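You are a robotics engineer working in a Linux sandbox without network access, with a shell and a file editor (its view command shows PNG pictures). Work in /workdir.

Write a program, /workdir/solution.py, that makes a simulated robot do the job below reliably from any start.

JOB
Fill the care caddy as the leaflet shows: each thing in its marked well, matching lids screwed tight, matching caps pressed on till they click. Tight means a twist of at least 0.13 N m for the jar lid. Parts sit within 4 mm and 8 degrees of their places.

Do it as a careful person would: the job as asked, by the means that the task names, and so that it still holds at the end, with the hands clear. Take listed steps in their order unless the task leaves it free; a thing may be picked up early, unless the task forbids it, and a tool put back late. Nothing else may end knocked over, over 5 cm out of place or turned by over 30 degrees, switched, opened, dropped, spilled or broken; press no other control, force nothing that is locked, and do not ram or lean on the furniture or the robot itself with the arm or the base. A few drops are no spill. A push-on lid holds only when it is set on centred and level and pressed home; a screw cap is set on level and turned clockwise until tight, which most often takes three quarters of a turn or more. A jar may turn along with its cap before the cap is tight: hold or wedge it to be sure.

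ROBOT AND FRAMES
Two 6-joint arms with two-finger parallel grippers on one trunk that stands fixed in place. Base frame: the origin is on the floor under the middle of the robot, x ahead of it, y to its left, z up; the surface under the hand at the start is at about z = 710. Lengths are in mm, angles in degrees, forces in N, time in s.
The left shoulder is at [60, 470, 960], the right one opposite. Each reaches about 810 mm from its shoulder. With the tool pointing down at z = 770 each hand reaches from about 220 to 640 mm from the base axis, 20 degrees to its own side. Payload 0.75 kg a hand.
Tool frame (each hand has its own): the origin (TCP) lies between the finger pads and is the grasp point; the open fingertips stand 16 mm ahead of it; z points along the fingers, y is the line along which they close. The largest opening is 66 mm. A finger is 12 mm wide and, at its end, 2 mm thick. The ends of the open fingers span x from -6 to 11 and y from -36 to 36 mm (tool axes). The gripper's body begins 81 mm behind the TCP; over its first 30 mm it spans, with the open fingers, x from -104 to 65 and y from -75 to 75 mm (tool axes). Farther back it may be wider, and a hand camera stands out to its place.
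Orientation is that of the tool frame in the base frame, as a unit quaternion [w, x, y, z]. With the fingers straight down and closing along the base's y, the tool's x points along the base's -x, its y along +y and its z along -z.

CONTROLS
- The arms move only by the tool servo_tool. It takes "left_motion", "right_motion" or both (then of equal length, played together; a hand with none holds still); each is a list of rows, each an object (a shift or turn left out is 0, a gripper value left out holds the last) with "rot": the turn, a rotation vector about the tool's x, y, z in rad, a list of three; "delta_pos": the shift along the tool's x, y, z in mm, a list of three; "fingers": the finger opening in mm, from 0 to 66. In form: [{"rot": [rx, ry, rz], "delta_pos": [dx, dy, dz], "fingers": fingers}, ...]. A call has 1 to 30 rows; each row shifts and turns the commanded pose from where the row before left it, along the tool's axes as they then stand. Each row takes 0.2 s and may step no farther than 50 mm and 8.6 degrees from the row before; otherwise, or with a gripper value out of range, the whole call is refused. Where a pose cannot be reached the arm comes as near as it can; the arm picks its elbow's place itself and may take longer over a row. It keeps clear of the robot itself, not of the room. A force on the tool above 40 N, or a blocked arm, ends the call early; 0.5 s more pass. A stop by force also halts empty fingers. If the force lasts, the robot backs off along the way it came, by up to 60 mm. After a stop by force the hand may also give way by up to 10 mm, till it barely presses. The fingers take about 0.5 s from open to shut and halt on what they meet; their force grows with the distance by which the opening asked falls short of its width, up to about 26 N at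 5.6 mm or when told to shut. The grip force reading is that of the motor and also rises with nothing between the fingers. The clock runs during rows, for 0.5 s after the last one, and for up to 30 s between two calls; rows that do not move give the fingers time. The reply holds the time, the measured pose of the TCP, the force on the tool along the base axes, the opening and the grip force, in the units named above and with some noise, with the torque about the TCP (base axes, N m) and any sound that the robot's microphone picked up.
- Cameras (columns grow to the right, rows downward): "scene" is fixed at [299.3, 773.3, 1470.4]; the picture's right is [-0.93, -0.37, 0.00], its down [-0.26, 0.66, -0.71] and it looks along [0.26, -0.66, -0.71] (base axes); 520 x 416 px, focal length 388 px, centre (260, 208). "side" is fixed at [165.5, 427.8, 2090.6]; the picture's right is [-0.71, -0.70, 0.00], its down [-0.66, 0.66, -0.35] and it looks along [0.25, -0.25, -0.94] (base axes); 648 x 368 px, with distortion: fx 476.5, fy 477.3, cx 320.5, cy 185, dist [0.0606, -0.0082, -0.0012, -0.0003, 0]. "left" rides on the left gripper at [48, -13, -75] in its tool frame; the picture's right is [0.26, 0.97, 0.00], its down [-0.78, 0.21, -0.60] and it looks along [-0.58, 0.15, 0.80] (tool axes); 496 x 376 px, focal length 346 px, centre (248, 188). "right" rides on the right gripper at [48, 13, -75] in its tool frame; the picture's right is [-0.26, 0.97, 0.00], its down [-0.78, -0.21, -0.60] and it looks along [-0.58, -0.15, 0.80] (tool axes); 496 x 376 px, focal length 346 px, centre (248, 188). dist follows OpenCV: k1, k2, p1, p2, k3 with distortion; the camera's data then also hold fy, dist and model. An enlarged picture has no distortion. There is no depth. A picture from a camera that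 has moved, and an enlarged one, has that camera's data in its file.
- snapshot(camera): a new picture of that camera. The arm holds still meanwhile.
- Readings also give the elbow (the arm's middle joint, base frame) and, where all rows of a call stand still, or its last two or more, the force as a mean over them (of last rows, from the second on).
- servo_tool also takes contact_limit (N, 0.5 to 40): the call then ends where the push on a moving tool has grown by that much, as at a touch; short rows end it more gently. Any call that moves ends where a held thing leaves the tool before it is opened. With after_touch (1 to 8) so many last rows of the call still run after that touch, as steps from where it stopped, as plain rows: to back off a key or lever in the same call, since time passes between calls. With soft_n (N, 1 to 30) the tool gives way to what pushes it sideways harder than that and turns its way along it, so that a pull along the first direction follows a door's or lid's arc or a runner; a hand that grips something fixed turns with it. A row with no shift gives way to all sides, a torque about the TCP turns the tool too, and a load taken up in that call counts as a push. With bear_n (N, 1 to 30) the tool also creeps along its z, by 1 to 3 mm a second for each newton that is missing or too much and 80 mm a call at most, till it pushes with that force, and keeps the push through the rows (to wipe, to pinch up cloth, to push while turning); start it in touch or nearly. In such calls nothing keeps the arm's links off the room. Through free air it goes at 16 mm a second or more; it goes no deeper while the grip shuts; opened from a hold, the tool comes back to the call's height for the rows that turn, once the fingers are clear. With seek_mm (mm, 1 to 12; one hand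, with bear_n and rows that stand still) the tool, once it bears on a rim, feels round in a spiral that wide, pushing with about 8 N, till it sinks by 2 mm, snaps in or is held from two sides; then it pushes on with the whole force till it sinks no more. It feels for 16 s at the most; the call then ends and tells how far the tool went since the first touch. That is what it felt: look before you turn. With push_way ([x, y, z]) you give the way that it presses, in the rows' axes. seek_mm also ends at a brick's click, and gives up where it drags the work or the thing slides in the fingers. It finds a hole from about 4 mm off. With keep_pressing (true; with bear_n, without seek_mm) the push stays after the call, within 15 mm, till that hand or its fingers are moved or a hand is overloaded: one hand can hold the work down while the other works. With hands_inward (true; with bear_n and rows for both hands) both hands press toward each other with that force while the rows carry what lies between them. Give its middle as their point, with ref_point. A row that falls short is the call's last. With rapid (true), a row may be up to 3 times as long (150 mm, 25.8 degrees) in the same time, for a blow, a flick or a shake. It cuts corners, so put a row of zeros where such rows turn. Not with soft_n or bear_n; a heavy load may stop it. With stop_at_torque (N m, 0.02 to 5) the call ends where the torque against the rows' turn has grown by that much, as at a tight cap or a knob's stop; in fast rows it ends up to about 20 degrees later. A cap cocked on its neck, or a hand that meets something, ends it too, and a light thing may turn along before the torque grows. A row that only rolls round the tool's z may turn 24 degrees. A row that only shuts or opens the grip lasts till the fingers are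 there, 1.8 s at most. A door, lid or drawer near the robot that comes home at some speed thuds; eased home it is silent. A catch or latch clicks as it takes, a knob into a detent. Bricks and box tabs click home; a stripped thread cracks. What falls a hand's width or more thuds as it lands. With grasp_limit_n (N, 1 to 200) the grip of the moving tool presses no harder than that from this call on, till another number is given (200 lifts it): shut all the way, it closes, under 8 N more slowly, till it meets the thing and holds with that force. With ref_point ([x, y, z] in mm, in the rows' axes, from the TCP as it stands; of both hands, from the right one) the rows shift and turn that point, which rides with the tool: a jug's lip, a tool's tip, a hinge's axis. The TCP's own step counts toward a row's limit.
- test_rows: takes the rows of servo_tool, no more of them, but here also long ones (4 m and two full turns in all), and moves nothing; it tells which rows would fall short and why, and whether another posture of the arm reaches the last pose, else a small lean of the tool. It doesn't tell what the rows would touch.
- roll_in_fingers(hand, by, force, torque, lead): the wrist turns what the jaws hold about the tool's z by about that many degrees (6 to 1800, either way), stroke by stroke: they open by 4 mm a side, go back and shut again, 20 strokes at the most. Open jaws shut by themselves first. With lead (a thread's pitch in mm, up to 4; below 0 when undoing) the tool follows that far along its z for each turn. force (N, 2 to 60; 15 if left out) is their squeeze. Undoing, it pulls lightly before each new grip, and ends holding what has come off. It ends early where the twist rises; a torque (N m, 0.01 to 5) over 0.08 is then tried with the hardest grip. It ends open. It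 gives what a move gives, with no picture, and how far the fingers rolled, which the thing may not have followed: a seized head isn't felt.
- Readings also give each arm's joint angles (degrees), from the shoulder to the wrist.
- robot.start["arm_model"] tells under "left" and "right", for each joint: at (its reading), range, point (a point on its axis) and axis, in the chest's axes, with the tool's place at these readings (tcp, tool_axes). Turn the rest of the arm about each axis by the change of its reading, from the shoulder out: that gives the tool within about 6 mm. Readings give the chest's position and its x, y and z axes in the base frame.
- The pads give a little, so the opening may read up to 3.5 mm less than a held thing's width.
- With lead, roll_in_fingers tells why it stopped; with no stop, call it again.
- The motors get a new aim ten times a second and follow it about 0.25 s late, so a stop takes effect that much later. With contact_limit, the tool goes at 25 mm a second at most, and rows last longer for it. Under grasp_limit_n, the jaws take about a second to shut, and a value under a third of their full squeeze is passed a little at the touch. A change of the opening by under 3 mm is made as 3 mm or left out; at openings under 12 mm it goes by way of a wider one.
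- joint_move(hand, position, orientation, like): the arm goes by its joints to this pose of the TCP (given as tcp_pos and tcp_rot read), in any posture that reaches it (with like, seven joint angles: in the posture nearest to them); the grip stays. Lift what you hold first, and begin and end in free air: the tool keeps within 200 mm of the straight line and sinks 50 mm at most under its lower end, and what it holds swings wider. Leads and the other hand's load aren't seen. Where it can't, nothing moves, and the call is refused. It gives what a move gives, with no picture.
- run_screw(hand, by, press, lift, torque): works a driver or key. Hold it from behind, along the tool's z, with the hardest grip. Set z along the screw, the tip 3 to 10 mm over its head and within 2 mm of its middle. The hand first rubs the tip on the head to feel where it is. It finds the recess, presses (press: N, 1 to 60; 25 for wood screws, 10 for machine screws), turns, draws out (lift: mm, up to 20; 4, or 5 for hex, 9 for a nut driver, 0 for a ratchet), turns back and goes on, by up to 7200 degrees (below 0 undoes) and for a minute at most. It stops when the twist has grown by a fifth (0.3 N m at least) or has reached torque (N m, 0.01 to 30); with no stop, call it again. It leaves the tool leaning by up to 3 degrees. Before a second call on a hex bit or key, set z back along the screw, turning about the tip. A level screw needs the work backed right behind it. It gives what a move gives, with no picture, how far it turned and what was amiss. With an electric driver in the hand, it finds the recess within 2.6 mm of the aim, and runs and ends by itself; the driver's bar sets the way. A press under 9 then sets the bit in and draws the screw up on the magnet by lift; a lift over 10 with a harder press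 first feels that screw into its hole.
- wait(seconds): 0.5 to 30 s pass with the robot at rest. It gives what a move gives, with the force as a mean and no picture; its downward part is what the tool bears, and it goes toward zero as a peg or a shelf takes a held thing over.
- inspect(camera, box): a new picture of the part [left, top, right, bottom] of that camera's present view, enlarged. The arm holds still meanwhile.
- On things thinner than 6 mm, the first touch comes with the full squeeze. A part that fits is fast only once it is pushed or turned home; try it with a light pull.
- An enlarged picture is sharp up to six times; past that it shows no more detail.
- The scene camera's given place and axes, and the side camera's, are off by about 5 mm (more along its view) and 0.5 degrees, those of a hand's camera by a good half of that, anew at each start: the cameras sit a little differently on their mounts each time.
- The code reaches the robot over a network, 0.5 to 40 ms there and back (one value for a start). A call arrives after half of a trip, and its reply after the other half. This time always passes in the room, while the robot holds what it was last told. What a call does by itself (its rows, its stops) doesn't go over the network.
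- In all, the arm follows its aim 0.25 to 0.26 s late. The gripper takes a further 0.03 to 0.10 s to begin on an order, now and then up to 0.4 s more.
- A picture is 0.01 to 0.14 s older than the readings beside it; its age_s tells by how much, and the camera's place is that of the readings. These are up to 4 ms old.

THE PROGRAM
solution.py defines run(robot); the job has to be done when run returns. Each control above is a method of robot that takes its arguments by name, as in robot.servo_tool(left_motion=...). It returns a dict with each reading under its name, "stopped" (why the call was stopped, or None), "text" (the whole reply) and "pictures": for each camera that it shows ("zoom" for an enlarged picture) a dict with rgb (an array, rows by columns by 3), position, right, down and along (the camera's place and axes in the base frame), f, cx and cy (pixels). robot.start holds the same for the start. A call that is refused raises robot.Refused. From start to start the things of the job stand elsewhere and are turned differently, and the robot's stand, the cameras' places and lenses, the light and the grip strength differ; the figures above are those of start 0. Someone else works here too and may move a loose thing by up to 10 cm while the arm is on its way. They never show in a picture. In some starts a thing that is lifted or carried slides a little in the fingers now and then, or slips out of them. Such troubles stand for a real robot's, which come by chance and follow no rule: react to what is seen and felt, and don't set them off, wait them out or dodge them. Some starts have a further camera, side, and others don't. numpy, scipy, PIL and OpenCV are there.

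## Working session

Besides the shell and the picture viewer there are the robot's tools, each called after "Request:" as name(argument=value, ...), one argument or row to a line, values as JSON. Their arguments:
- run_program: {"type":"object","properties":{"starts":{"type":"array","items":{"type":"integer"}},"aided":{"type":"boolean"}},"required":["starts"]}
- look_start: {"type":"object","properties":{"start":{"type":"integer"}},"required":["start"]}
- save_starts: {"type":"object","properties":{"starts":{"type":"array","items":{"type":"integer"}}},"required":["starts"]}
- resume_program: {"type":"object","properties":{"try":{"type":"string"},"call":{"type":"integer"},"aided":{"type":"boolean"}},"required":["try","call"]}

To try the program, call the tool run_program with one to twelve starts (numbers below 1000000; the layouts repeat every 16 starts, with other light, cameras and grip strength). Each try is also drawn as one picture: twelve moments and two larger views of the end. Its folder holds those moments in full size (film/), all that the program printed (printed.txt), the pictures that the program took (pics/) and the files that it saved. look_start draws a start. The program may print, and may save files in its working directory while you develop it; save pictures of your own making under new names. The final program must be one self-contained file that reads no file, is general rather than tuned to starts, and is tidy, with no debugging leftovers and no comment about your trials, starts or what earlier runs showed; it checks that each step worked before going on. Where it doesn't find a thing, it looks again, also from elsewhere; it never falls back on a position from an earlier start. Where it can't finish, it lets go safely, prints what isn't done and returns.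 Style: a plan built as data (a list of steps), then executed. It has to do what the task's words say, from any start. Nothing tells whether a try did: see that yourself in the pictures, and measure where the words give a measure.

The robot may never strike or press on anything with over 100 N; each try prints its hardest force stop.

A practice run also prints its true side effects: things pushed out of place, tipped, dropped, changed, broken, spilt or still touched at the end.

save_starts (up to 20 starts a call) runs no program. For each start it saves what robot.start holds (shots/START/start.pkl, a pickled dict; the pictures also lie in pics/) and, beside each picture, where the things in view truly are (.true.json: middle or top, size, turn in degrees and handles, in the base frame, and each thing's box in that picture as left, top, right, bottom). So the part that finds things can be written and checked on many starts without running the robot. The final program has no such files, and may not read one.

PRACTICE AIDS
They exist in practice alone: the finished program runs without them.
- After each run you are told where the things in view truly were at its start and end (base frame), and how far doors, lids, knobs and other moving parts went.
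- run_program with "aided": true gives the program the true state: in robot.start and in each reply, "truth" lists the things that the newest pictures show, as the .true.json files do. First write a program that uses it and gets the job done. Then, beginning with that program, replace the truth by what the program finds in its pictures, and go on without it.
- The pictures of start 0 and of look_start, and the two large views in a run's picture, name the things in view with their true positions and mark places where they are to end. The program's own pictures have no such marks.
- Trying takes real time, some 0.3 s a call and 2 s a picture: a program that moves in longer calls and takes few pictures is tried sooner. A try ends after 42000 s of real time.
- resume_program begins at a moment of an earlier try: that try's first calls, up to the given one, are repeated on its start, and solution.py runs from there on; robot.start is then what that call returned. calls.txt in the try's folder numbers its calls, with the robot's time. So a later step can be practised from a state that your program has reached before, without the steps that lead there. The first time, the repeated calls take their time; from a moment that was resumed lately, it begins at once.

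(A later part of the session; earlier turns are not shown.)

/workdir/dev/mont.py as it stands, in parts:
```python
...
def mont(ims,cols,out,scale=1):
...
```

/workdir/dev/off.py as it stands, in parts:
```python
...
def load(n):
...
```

View /workdir/v/fin_c.png

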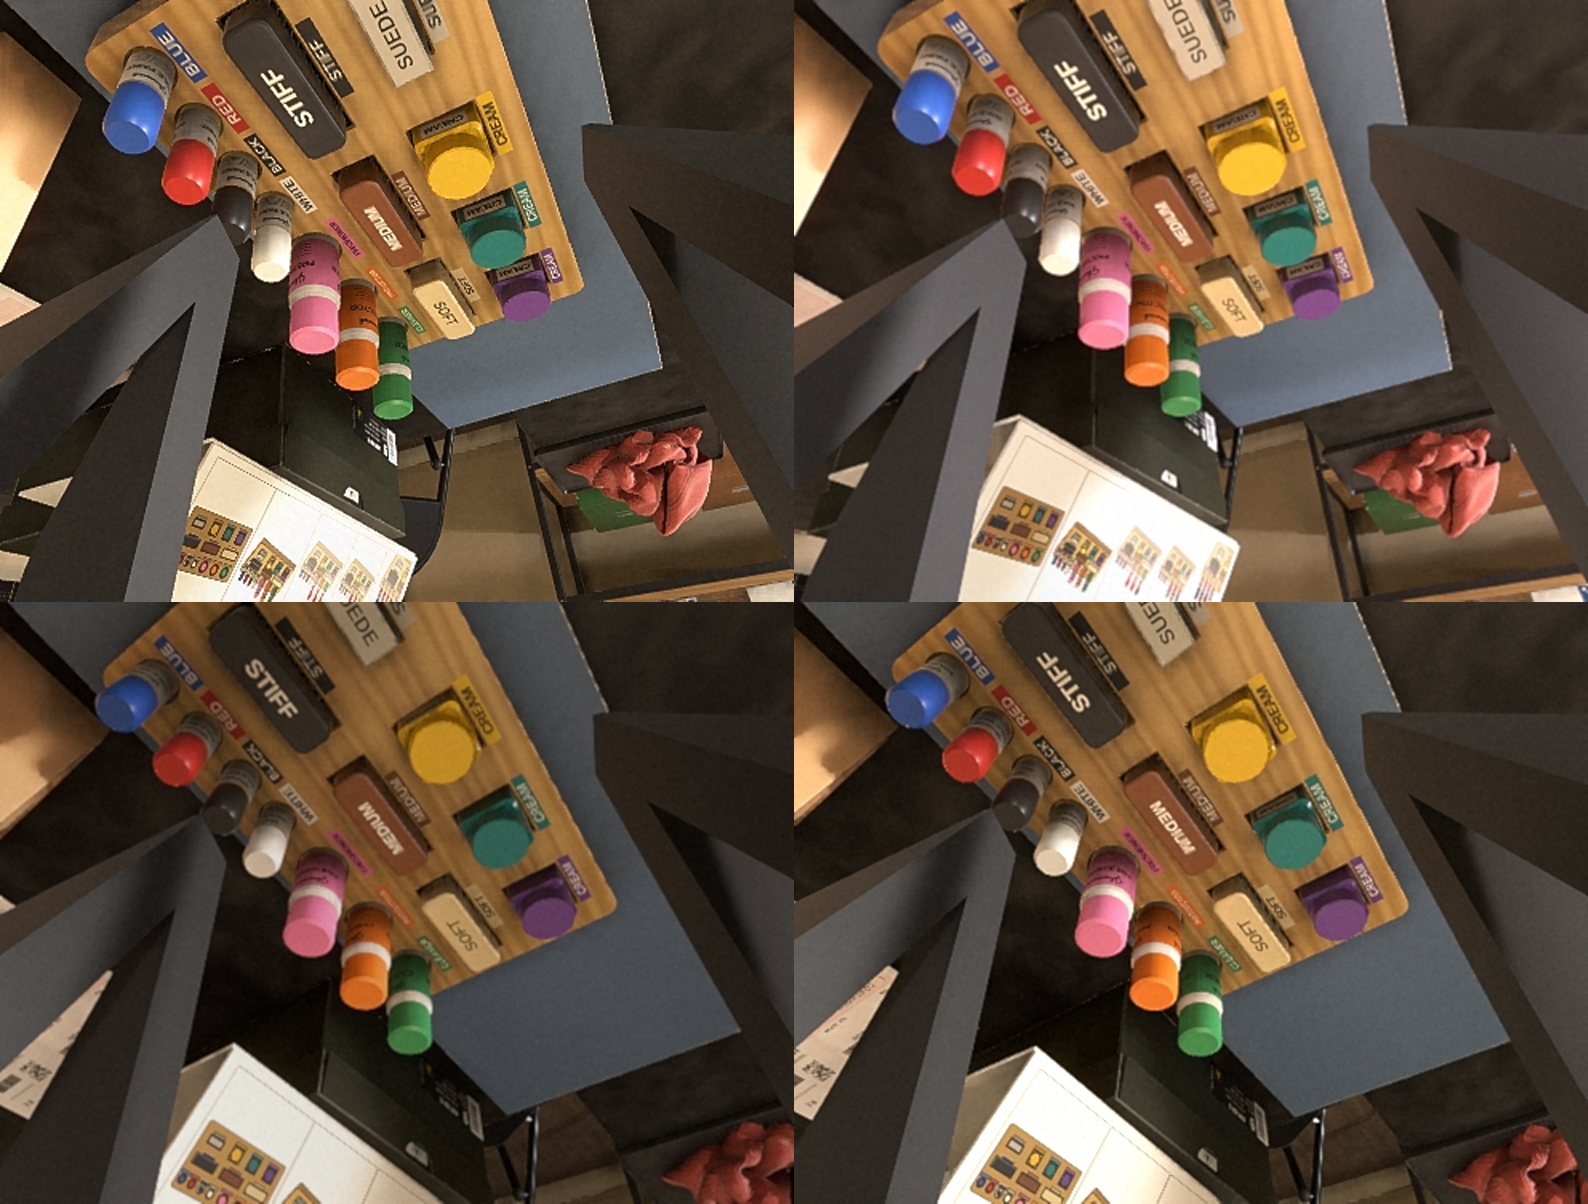

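View /workdir/v/fin_d.png

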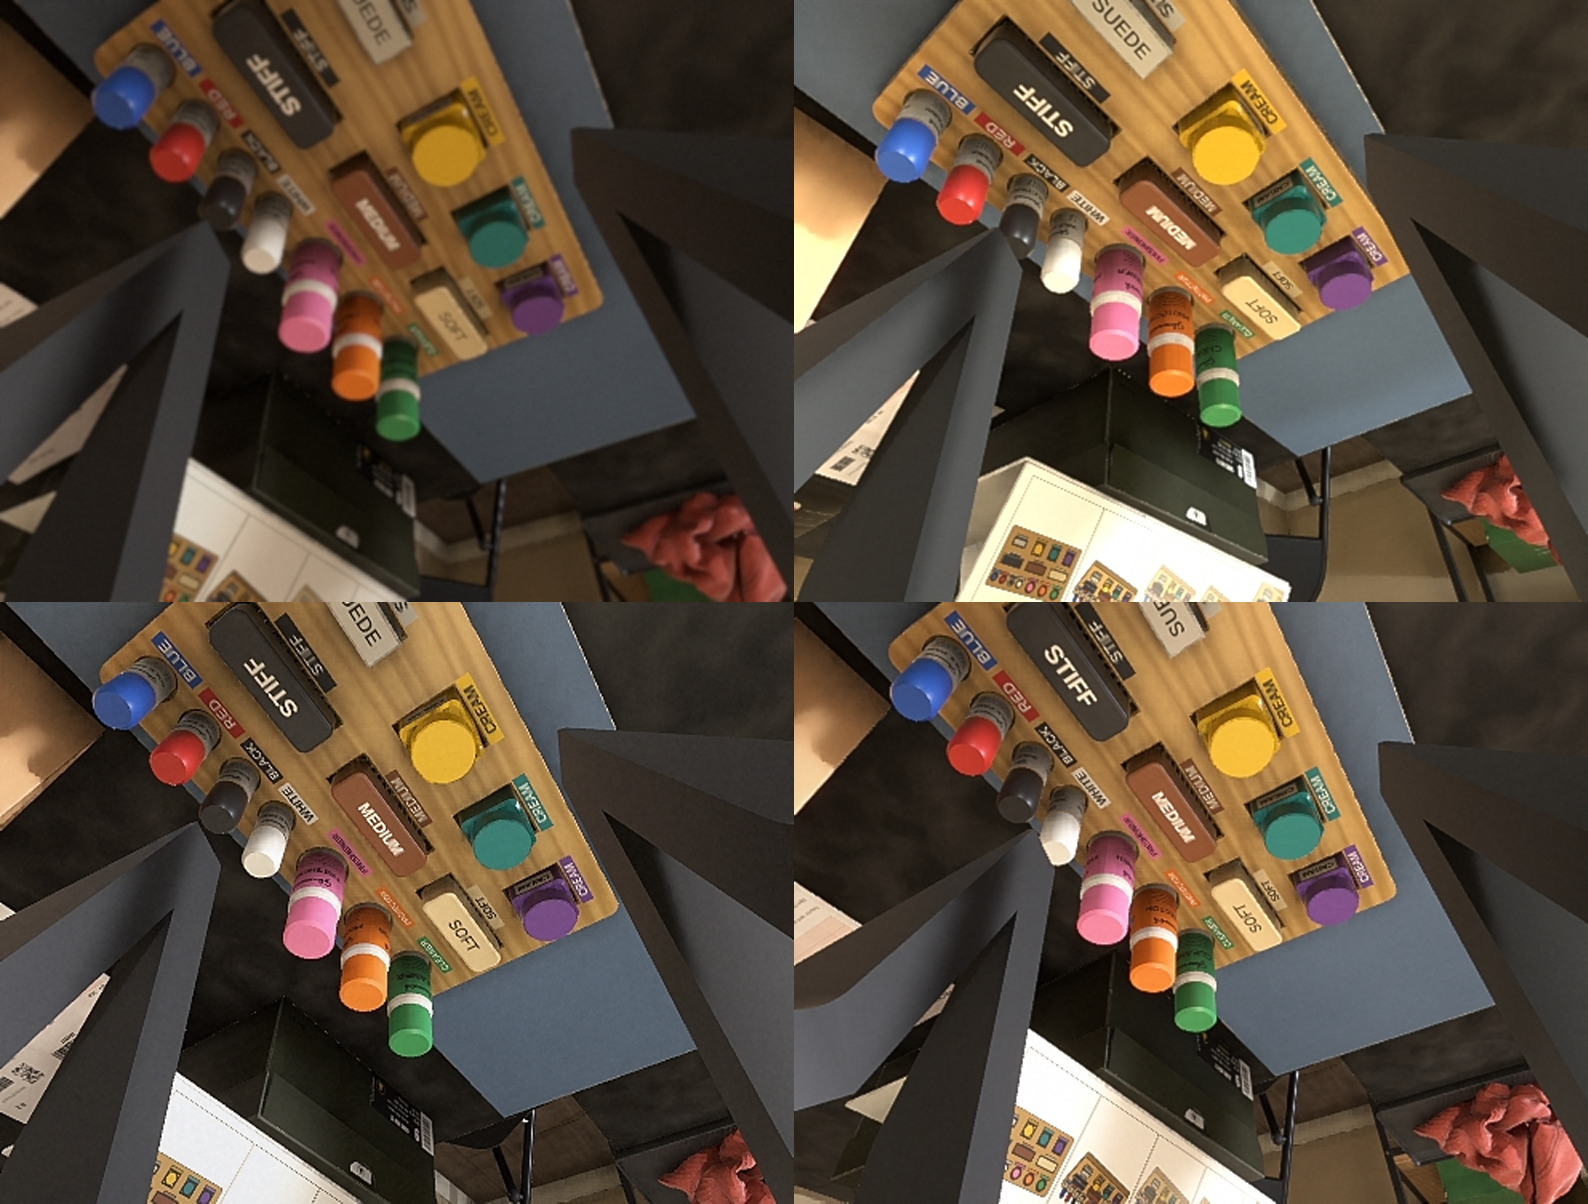

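```bash
cd /workdir && python3 - <<'E'
import glob,os,json,sys,cv2,numpy as np
sys.path.insert(0,'dev');from mont import mont
def pics(run): return sorted((f for f in glob.glob(f'runs/{run}/pics/*.png') if '/000_' not in f),key=lambda f:int(os.path.basename(f).split('_')[0]))
def sheet(fs,out,cols=6):
    ims=[]
    for f in fs:
        i=cv2.imread(f);cv2.putText(i,os.path.basename(f)[:-4],(5,30),0,1,(0,255,255),2);ims.append(i)
    mont(ims,cols,out,0.55)
for run in ('043_start302','044_start312','044_start315'):
    fs=pics(run);print(run,len(fs))
    print(' '.join(f"{k}:{os.path.basename(f)[:-4]}@{int(json.load(open(f[:-3]+'json'))['position'][2])}" for k,f in enumerate(fs) if k>38))
sheet(pics('043_start302')[42:60],'v/e302.png')
sheet(pics('044_start315')[46:64],'v/e315.png')
E
```

```text
043_start302 178
39:147_right@1085 40:151_right@1088 41:154_right@1084 42:157_right@1077 43:161_right@1077 44:165_right@879 45:183_right@873 46:191_right@1085 47:194_right@1088 48:197_right@1089 49:201_right@912 50:210_right@855 51:215_right@895 52:225_right@910 53:228_right@860 54:238_right@814 55:242_right@849 56:254_right@863 57:258_left@869 58:269_left@822 59:273_left@881 60:290_left@896 61:294_right@865 62:304_right@818 63:308_right@852 64:320_right@869 65:324_left@869 66:333_left@822 67:338_left@879 68:354_left@894 69:357_left@873 70:367_left@817 71:371_left@876 72:388_left@885 73:392_right@851 74:401_right@803 75:406_right@840 76:416_right@855 77:420_left@855 78:424_left@882 79:433_left@819 80:437_left@914 81:452_left@926 82:456_left@918 83:471_left@910 84:475_left@920 85:503_left@917 86:506_left@916 87:523_left@915 88:527_right@865 89:536_right@810 90:541_right@906 91:556_right@930 92:561_left@905 93:576_left@908 94:580_left@917 95:595_left@910 96:599_left@916 97:624_left@917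 98:627_left@917 99:655_left@917 100:659_right@842 101:668_right@794 102:673_right@877 103:686_right@896 104:690_left@887 105:705_left@900 106:708_left@906 107:722_left@894 108:725_left@906 109:741_left@901 110:744_left@904 111:772_left@902 112:775_left@905 113:790_left@906 114:793_left@897 115:802_left@832 116:806_left@881 117:823_left@898 118:826_left@907 119:836_left@841 120:841_left@891 121:857_left@917 122:861_left@892 123:870_left@829 124:874_left@871 125:885_left@893 126:889_right@845 127:898_right@805 128:902_right@861 129:919_right@870 130:922_right@886 131:932_right@824 132:937_right@871 133:958_right@892 134:962_right@843 135:971_right@811 136:975_right@864 137:994_right@858 138:998_right@922 139:1007_right@861 140:1012_right@922 141:1032_right@947 142:1036_right@885 143:1046_right@834 144:1050_right@888 145:1068_right@888 146:1071_right@892 147:1080_right@840 148:1084_right@894 149:1100_right@898 150:1104_left@880 151:1113_left@839 152:1117_left@891 153:1135_left@899 154:1138_left@883 155:1148_left@833 156:1152_left@887 157:1169_left@894 158:1172_left@880 159:1181_left@834 160:1185_left@884 161:1208_left@895 162:1211_left@863 163:1221_left@806 164:1225_left@932 165:1249_left@946 166:1271_left@855 167:1280_left@800 168:1284_left@925 169:1309_left@935 170:1330_left@838 171:1339_left@788 172:1343_left@913 173:1367_left@916 174:1392_left@1100 175:1395_left@1098 176:1399_right@1055 177:1402_right@1069
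044_start312 170
39:148_right@1089 40:151_right@1088 41:154_right@1087 42:158_right@1081 43:161_right@1079 44:165_right@879 45:174_right@823 46:179_right@858 47:189_right@878 48:194_left@873 49:204_left@823 50:208_left@883 51:226_left@898 52:230_right@867 53:240_right@822 54:244_right@856 55:255_right@875 56:260_left@874 57:269_left@824 58:273_left@876 59:289_left@894 60:294_right@842 61:303_right@807 62:307_right@860 63:323_right@859 64:328_left@848 65:337_left@802 66:341_left@898 67:355_left@909 68:360_left@921 69:375_left@908 70:379_left@921 71:408_left@917 72:411_left@918 73:428_left@916 74:432_right@876 75:441_right@820 76:447_right@905 77:462_right@933 78:467_left@905 79:481_left@905 80:486_left@925 81:501_left@907 82:506_left@921 83:537_left@918 84:541_left@917 85:555_left@917 86:560_right@857 87:572_right@806 88:576_right@879 89:589_right@898 90:593_left@891 91:607_left@896 92:610_left@916 93:623_left@897 94:627_left@914 95:640_left@901 96:643_left@906 97:672_left@908 98:675_left@904 99:692_left@905 100:695_left@901 101:704_left@834 102:709_left@882 103:725_left@895 104:728_left@907 105:737_left@840 106:741_left@892 107:762_left@917 108:765_left@898 109:782_left@894 110:789_left@1092 111:792_left@1093 112:796_left@1098 113:799_left@899 114:808_left@835 115:812_left@870 116:823_left@888 117:827_right@846 118:836_right@808 119:840_right@866 120:856_right@868 121:860_right@898 122:870_right@831 123:875_right@875 124:878_right@892 125:894_right@905 126:897_right@850 127:906_right@813 128:910_right@867 129:931_right@857 130:934_right@856 131:943_right@822 132:947_right@877 133:962_right@860 134:965_right@884 135:976_right@835 136:981_right@889 137:1002_right@889 138:1005_right@895 139:1015_right@843 140:1019_right@897 141:1036_right@897 142:1040_left@895 143:1050_left@847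 144:1054_left@897 145:1074_left@913 146:1077_left@885 147:1088_left@834 148:1092_left@889 149:1111_left@896 150:1114_left@883 151:1124_left@838 152:1128_left@889 153:1149_left@888 154:1152_left@863 155:1161_left@808 156:1165_left@931 157:1191_left@946 158:1195_left@875 159:1204_left@812 160:1208_left@918 161:1227_left@929 162:1230_left@834 163:1239_left@790 164:1243_left@916 165:1263_left@919 166:1266_left@1100 167:1269_left@1104 168:1274_right@1058 169:1277_right@1069
044_start315 172
39:147_right@1084 40:151_right@1083 41:154_right@1082 42:157_right@1075 43:161_right@1075 44:165_right@883 45:175_right@826 46:180_right@860 47:191_right@880 48:196_left@868 49:208_left@821 50:212_left@882 51:228_left@893 52:233_right@866 53:242_right@820 54:246_right@856 55:257_right@872 56:262_left@870 57:271_left@823 58:275_left@881 59:292_left@897 60:297_right@842 61:306_right@804 62:317_right@1084 63:320_right@1085 64:323_right@1084 65:326_right@855 66:337_right@804 67:341_right@856 68:358_right@861 69:362_left@836 70:372_left@798 71:378_left@888 72:393_left@893 73:397_left@920 74:412_left@910 75:416_left@918 76:442_left@917 77:445_left@918 78:465_left@916 79:469_right@865 80:478_right@811 81:483_right@842 82:493_right@866 83:497_left@847 84:507_left@801 85:511_left@892 86:526_left@908 87:531_left@918 88:546_left@912 89:550_left@918 90:578_left@917 91:581_left@918 92:595_left@918 93:599_right@845 94:608_right@796 95:613_right@881 96:627_right@891 97:631_left@888 98:645_left@900 99:648_left@906 100:661_left@897 101:664_left@905 102:678_left@898 103:681_left@906 104:720_left@898 105:723_left@904 106:738_left@901 107:741_left@895 108:751_left@832 109:756_left@878 110:776_left@902 111:779_left@896 112:788_left@833 113:792_left@886 114:809_left@912 115:812_left@874 116:821_left@816 117:826_left@828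 118:835_left@824 119:841_right@781 120:850_right@776 121:855_right@892 122:871_right@904 123:874_right@879 124:883_right@820 125:889_right@871 126:907_right@897 127:910_right@836 128:919_right@804 129:923_right@858 130:938_right@836 131:941_right@855 132:951_right@817 133:955_right@865 134:972_right@859 135:975_right@868 136:984_right@825 137:988_right@878 138:1004_right@873 139:1008_right@880 140:1017_right@832 141:1021_right@887 142:1037_right@883 143:1041_left@887 144:1050_left@839 145:1054_left@894 146:1076_left@911 147:1079_left@884 148:1089_left@833 149:1093_left@884 150:1110_left@889 151:1113_left@881 152:1122_left@835 153:1125_left@874 154:1128_left@903 155:1146_left@913 156:1149_left@833 157:1158_left@788 158:1162_left@914 159:1183_left@919 160:1186_left@856 161:1197_left@799 162:1201_left@920 163:1227_left@938 164:1230_left@837 165:1239_left@787 166:1243_left@912 167:1268_left@919 168:1271_left@1100 169:1274_left@1087 170:1278_right@1051 171:1281_right@1066
```

View /workdir/v/e302.png

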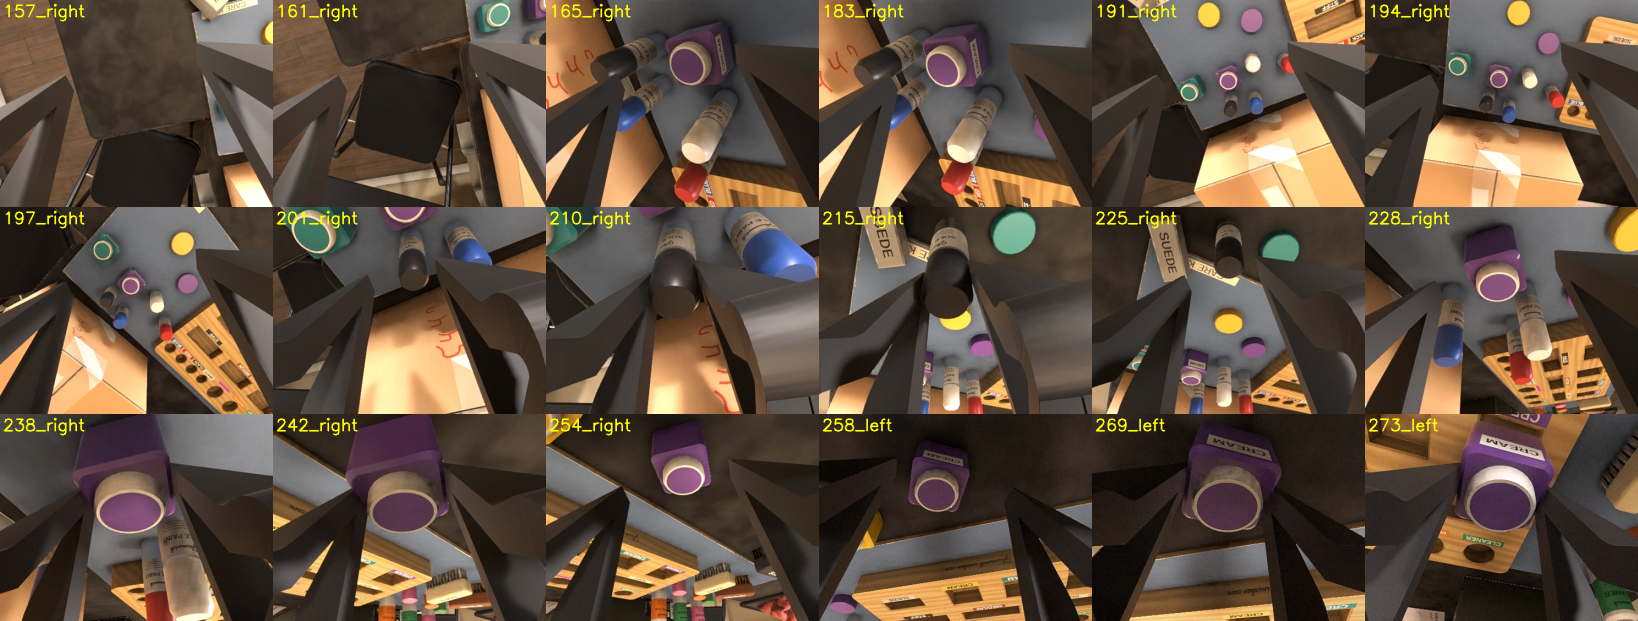

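View /workdir/v/e315.png

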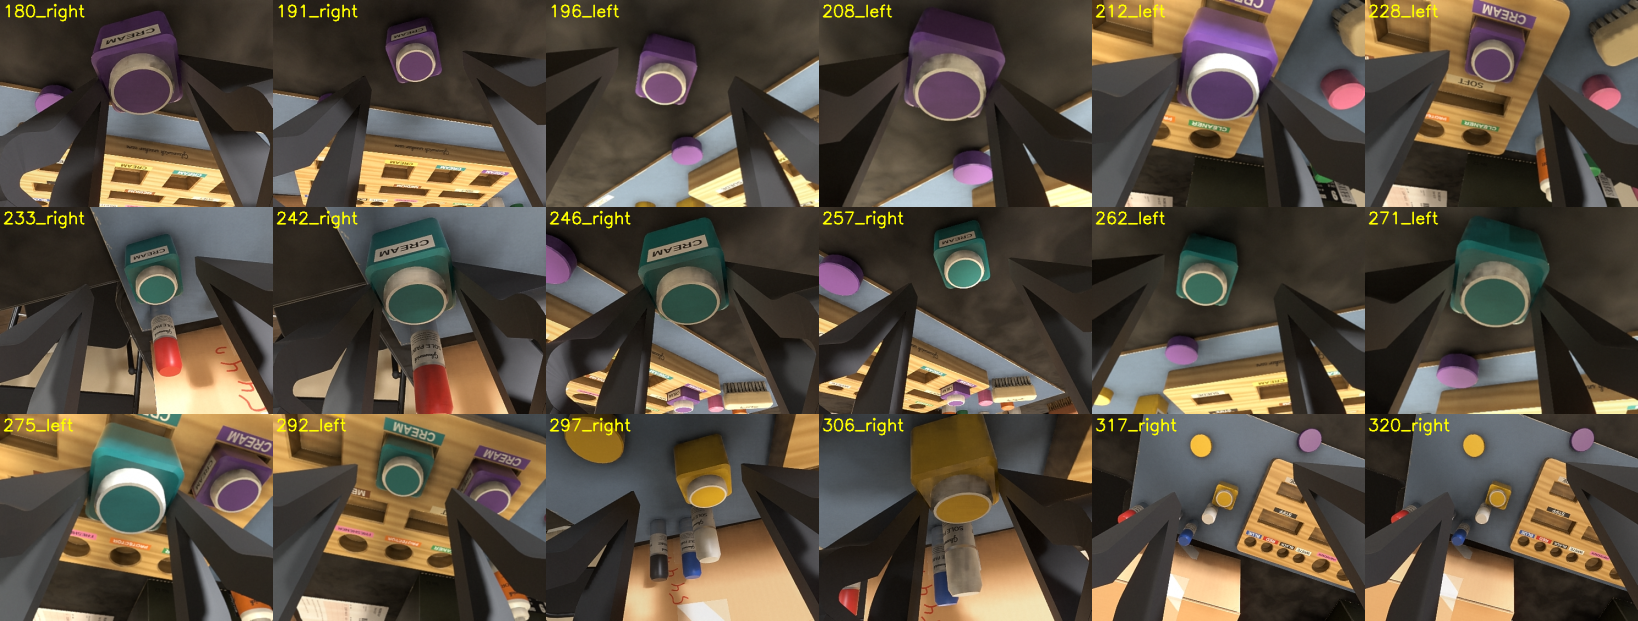

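```bash
cd /workdir && python3 - <<'E'
import glob,os,json,sys,cv2,numpy as np
sys.path.insert(0,'dev');from mont import mont
def pics(run): return sorted((f for f in glob.glob(f'runs/{run}/pics/*.png') if '/000_' not in f),key=lambda f:int(os.path.basename(f).split('_')[0]))
ims=[]
for run in ('043_start301','043_start305','043_start307','044_start312','044_start314'):
    fs=pics(run);z=[json.load(open(f[:-3]+'json'))['position'][2] for f in fs]
    ks=[k for k in range(40,len(fs)-5) if z[k]>1000 and z[k-1]<1000 and k>44]
    print(run,ks,[int(v) for v in z[40:50]])
    for k in ks:
        for f in fs[k-4:k+1]+[fs[k+3]]:
            i=cv2.imread(f);cv2.putText(i,run[-3:]+' '+os.path.basename(f)[:-4],(5,30),0,1,(0,255,255),2);ims.append(i)
mont(ims,6,'v/erest.png',0.55)
E
```

```text
043_start301 [45, 52, 124] [1091, 1089, 1082, 1081, 860, 1088, 1084, 1084, 874, 814]
043_start305 [123, 180] [1086, 1081, 1076, 1074, 1067, 881, 831, 871, 888, 797]
043_start307 [165] [1088, 1086, 1080, 1079, 878, 822, 858, 871, 873, 822]
044_start312 [110] [1088, 1087, 1081, 1079, 879, 823, 858, 878, 873, 823]
044_start314 [61] [1086, 1085, 1078, 1076, 876, 820, 853, 871, 869, 817]
```

View /workdir/v/erest.png

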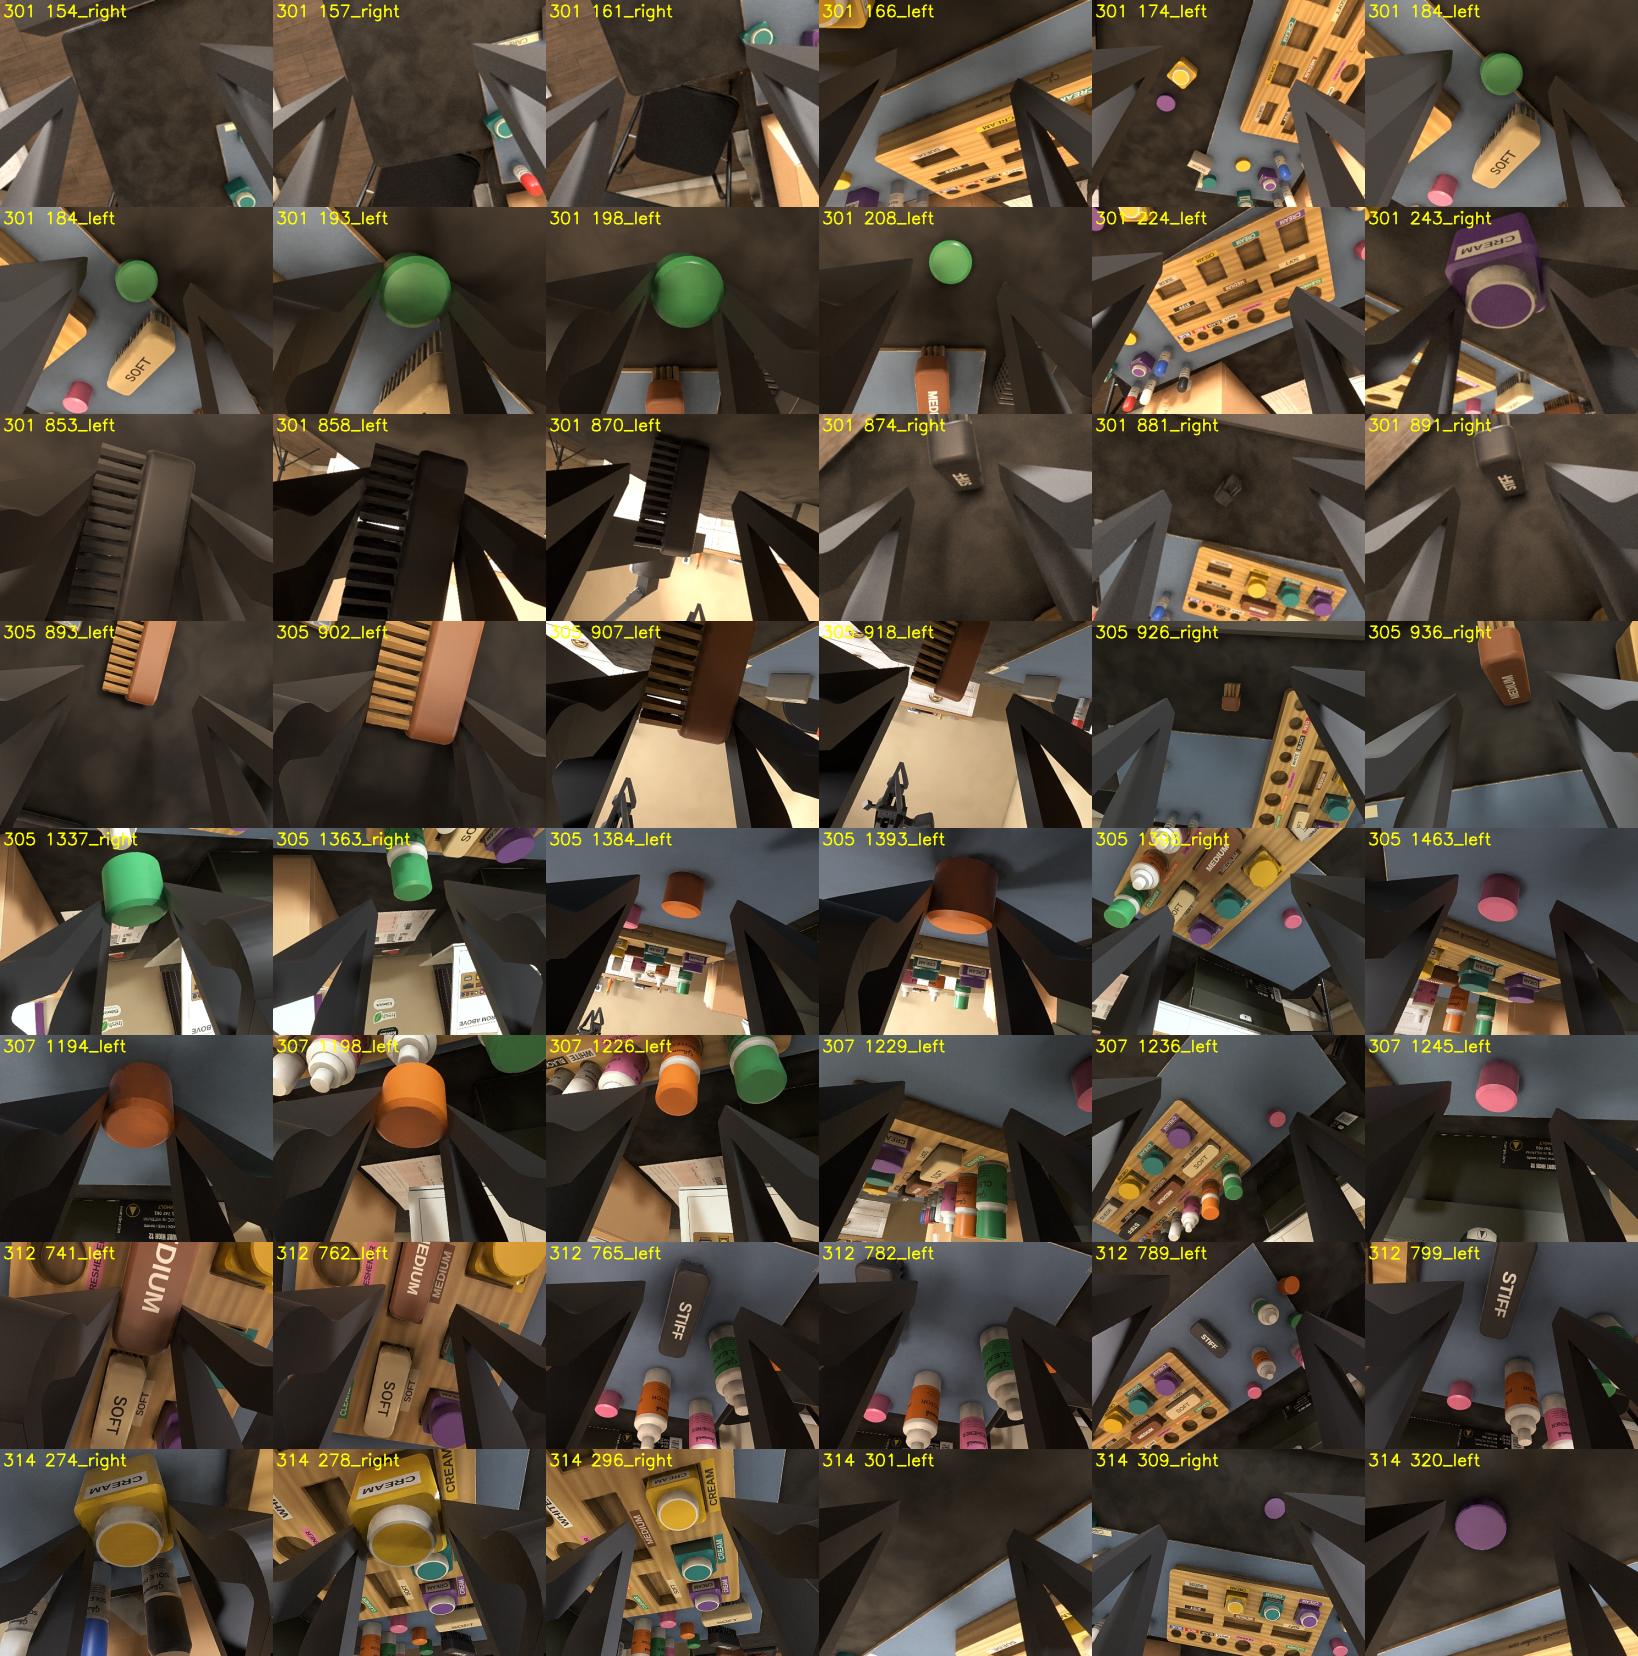

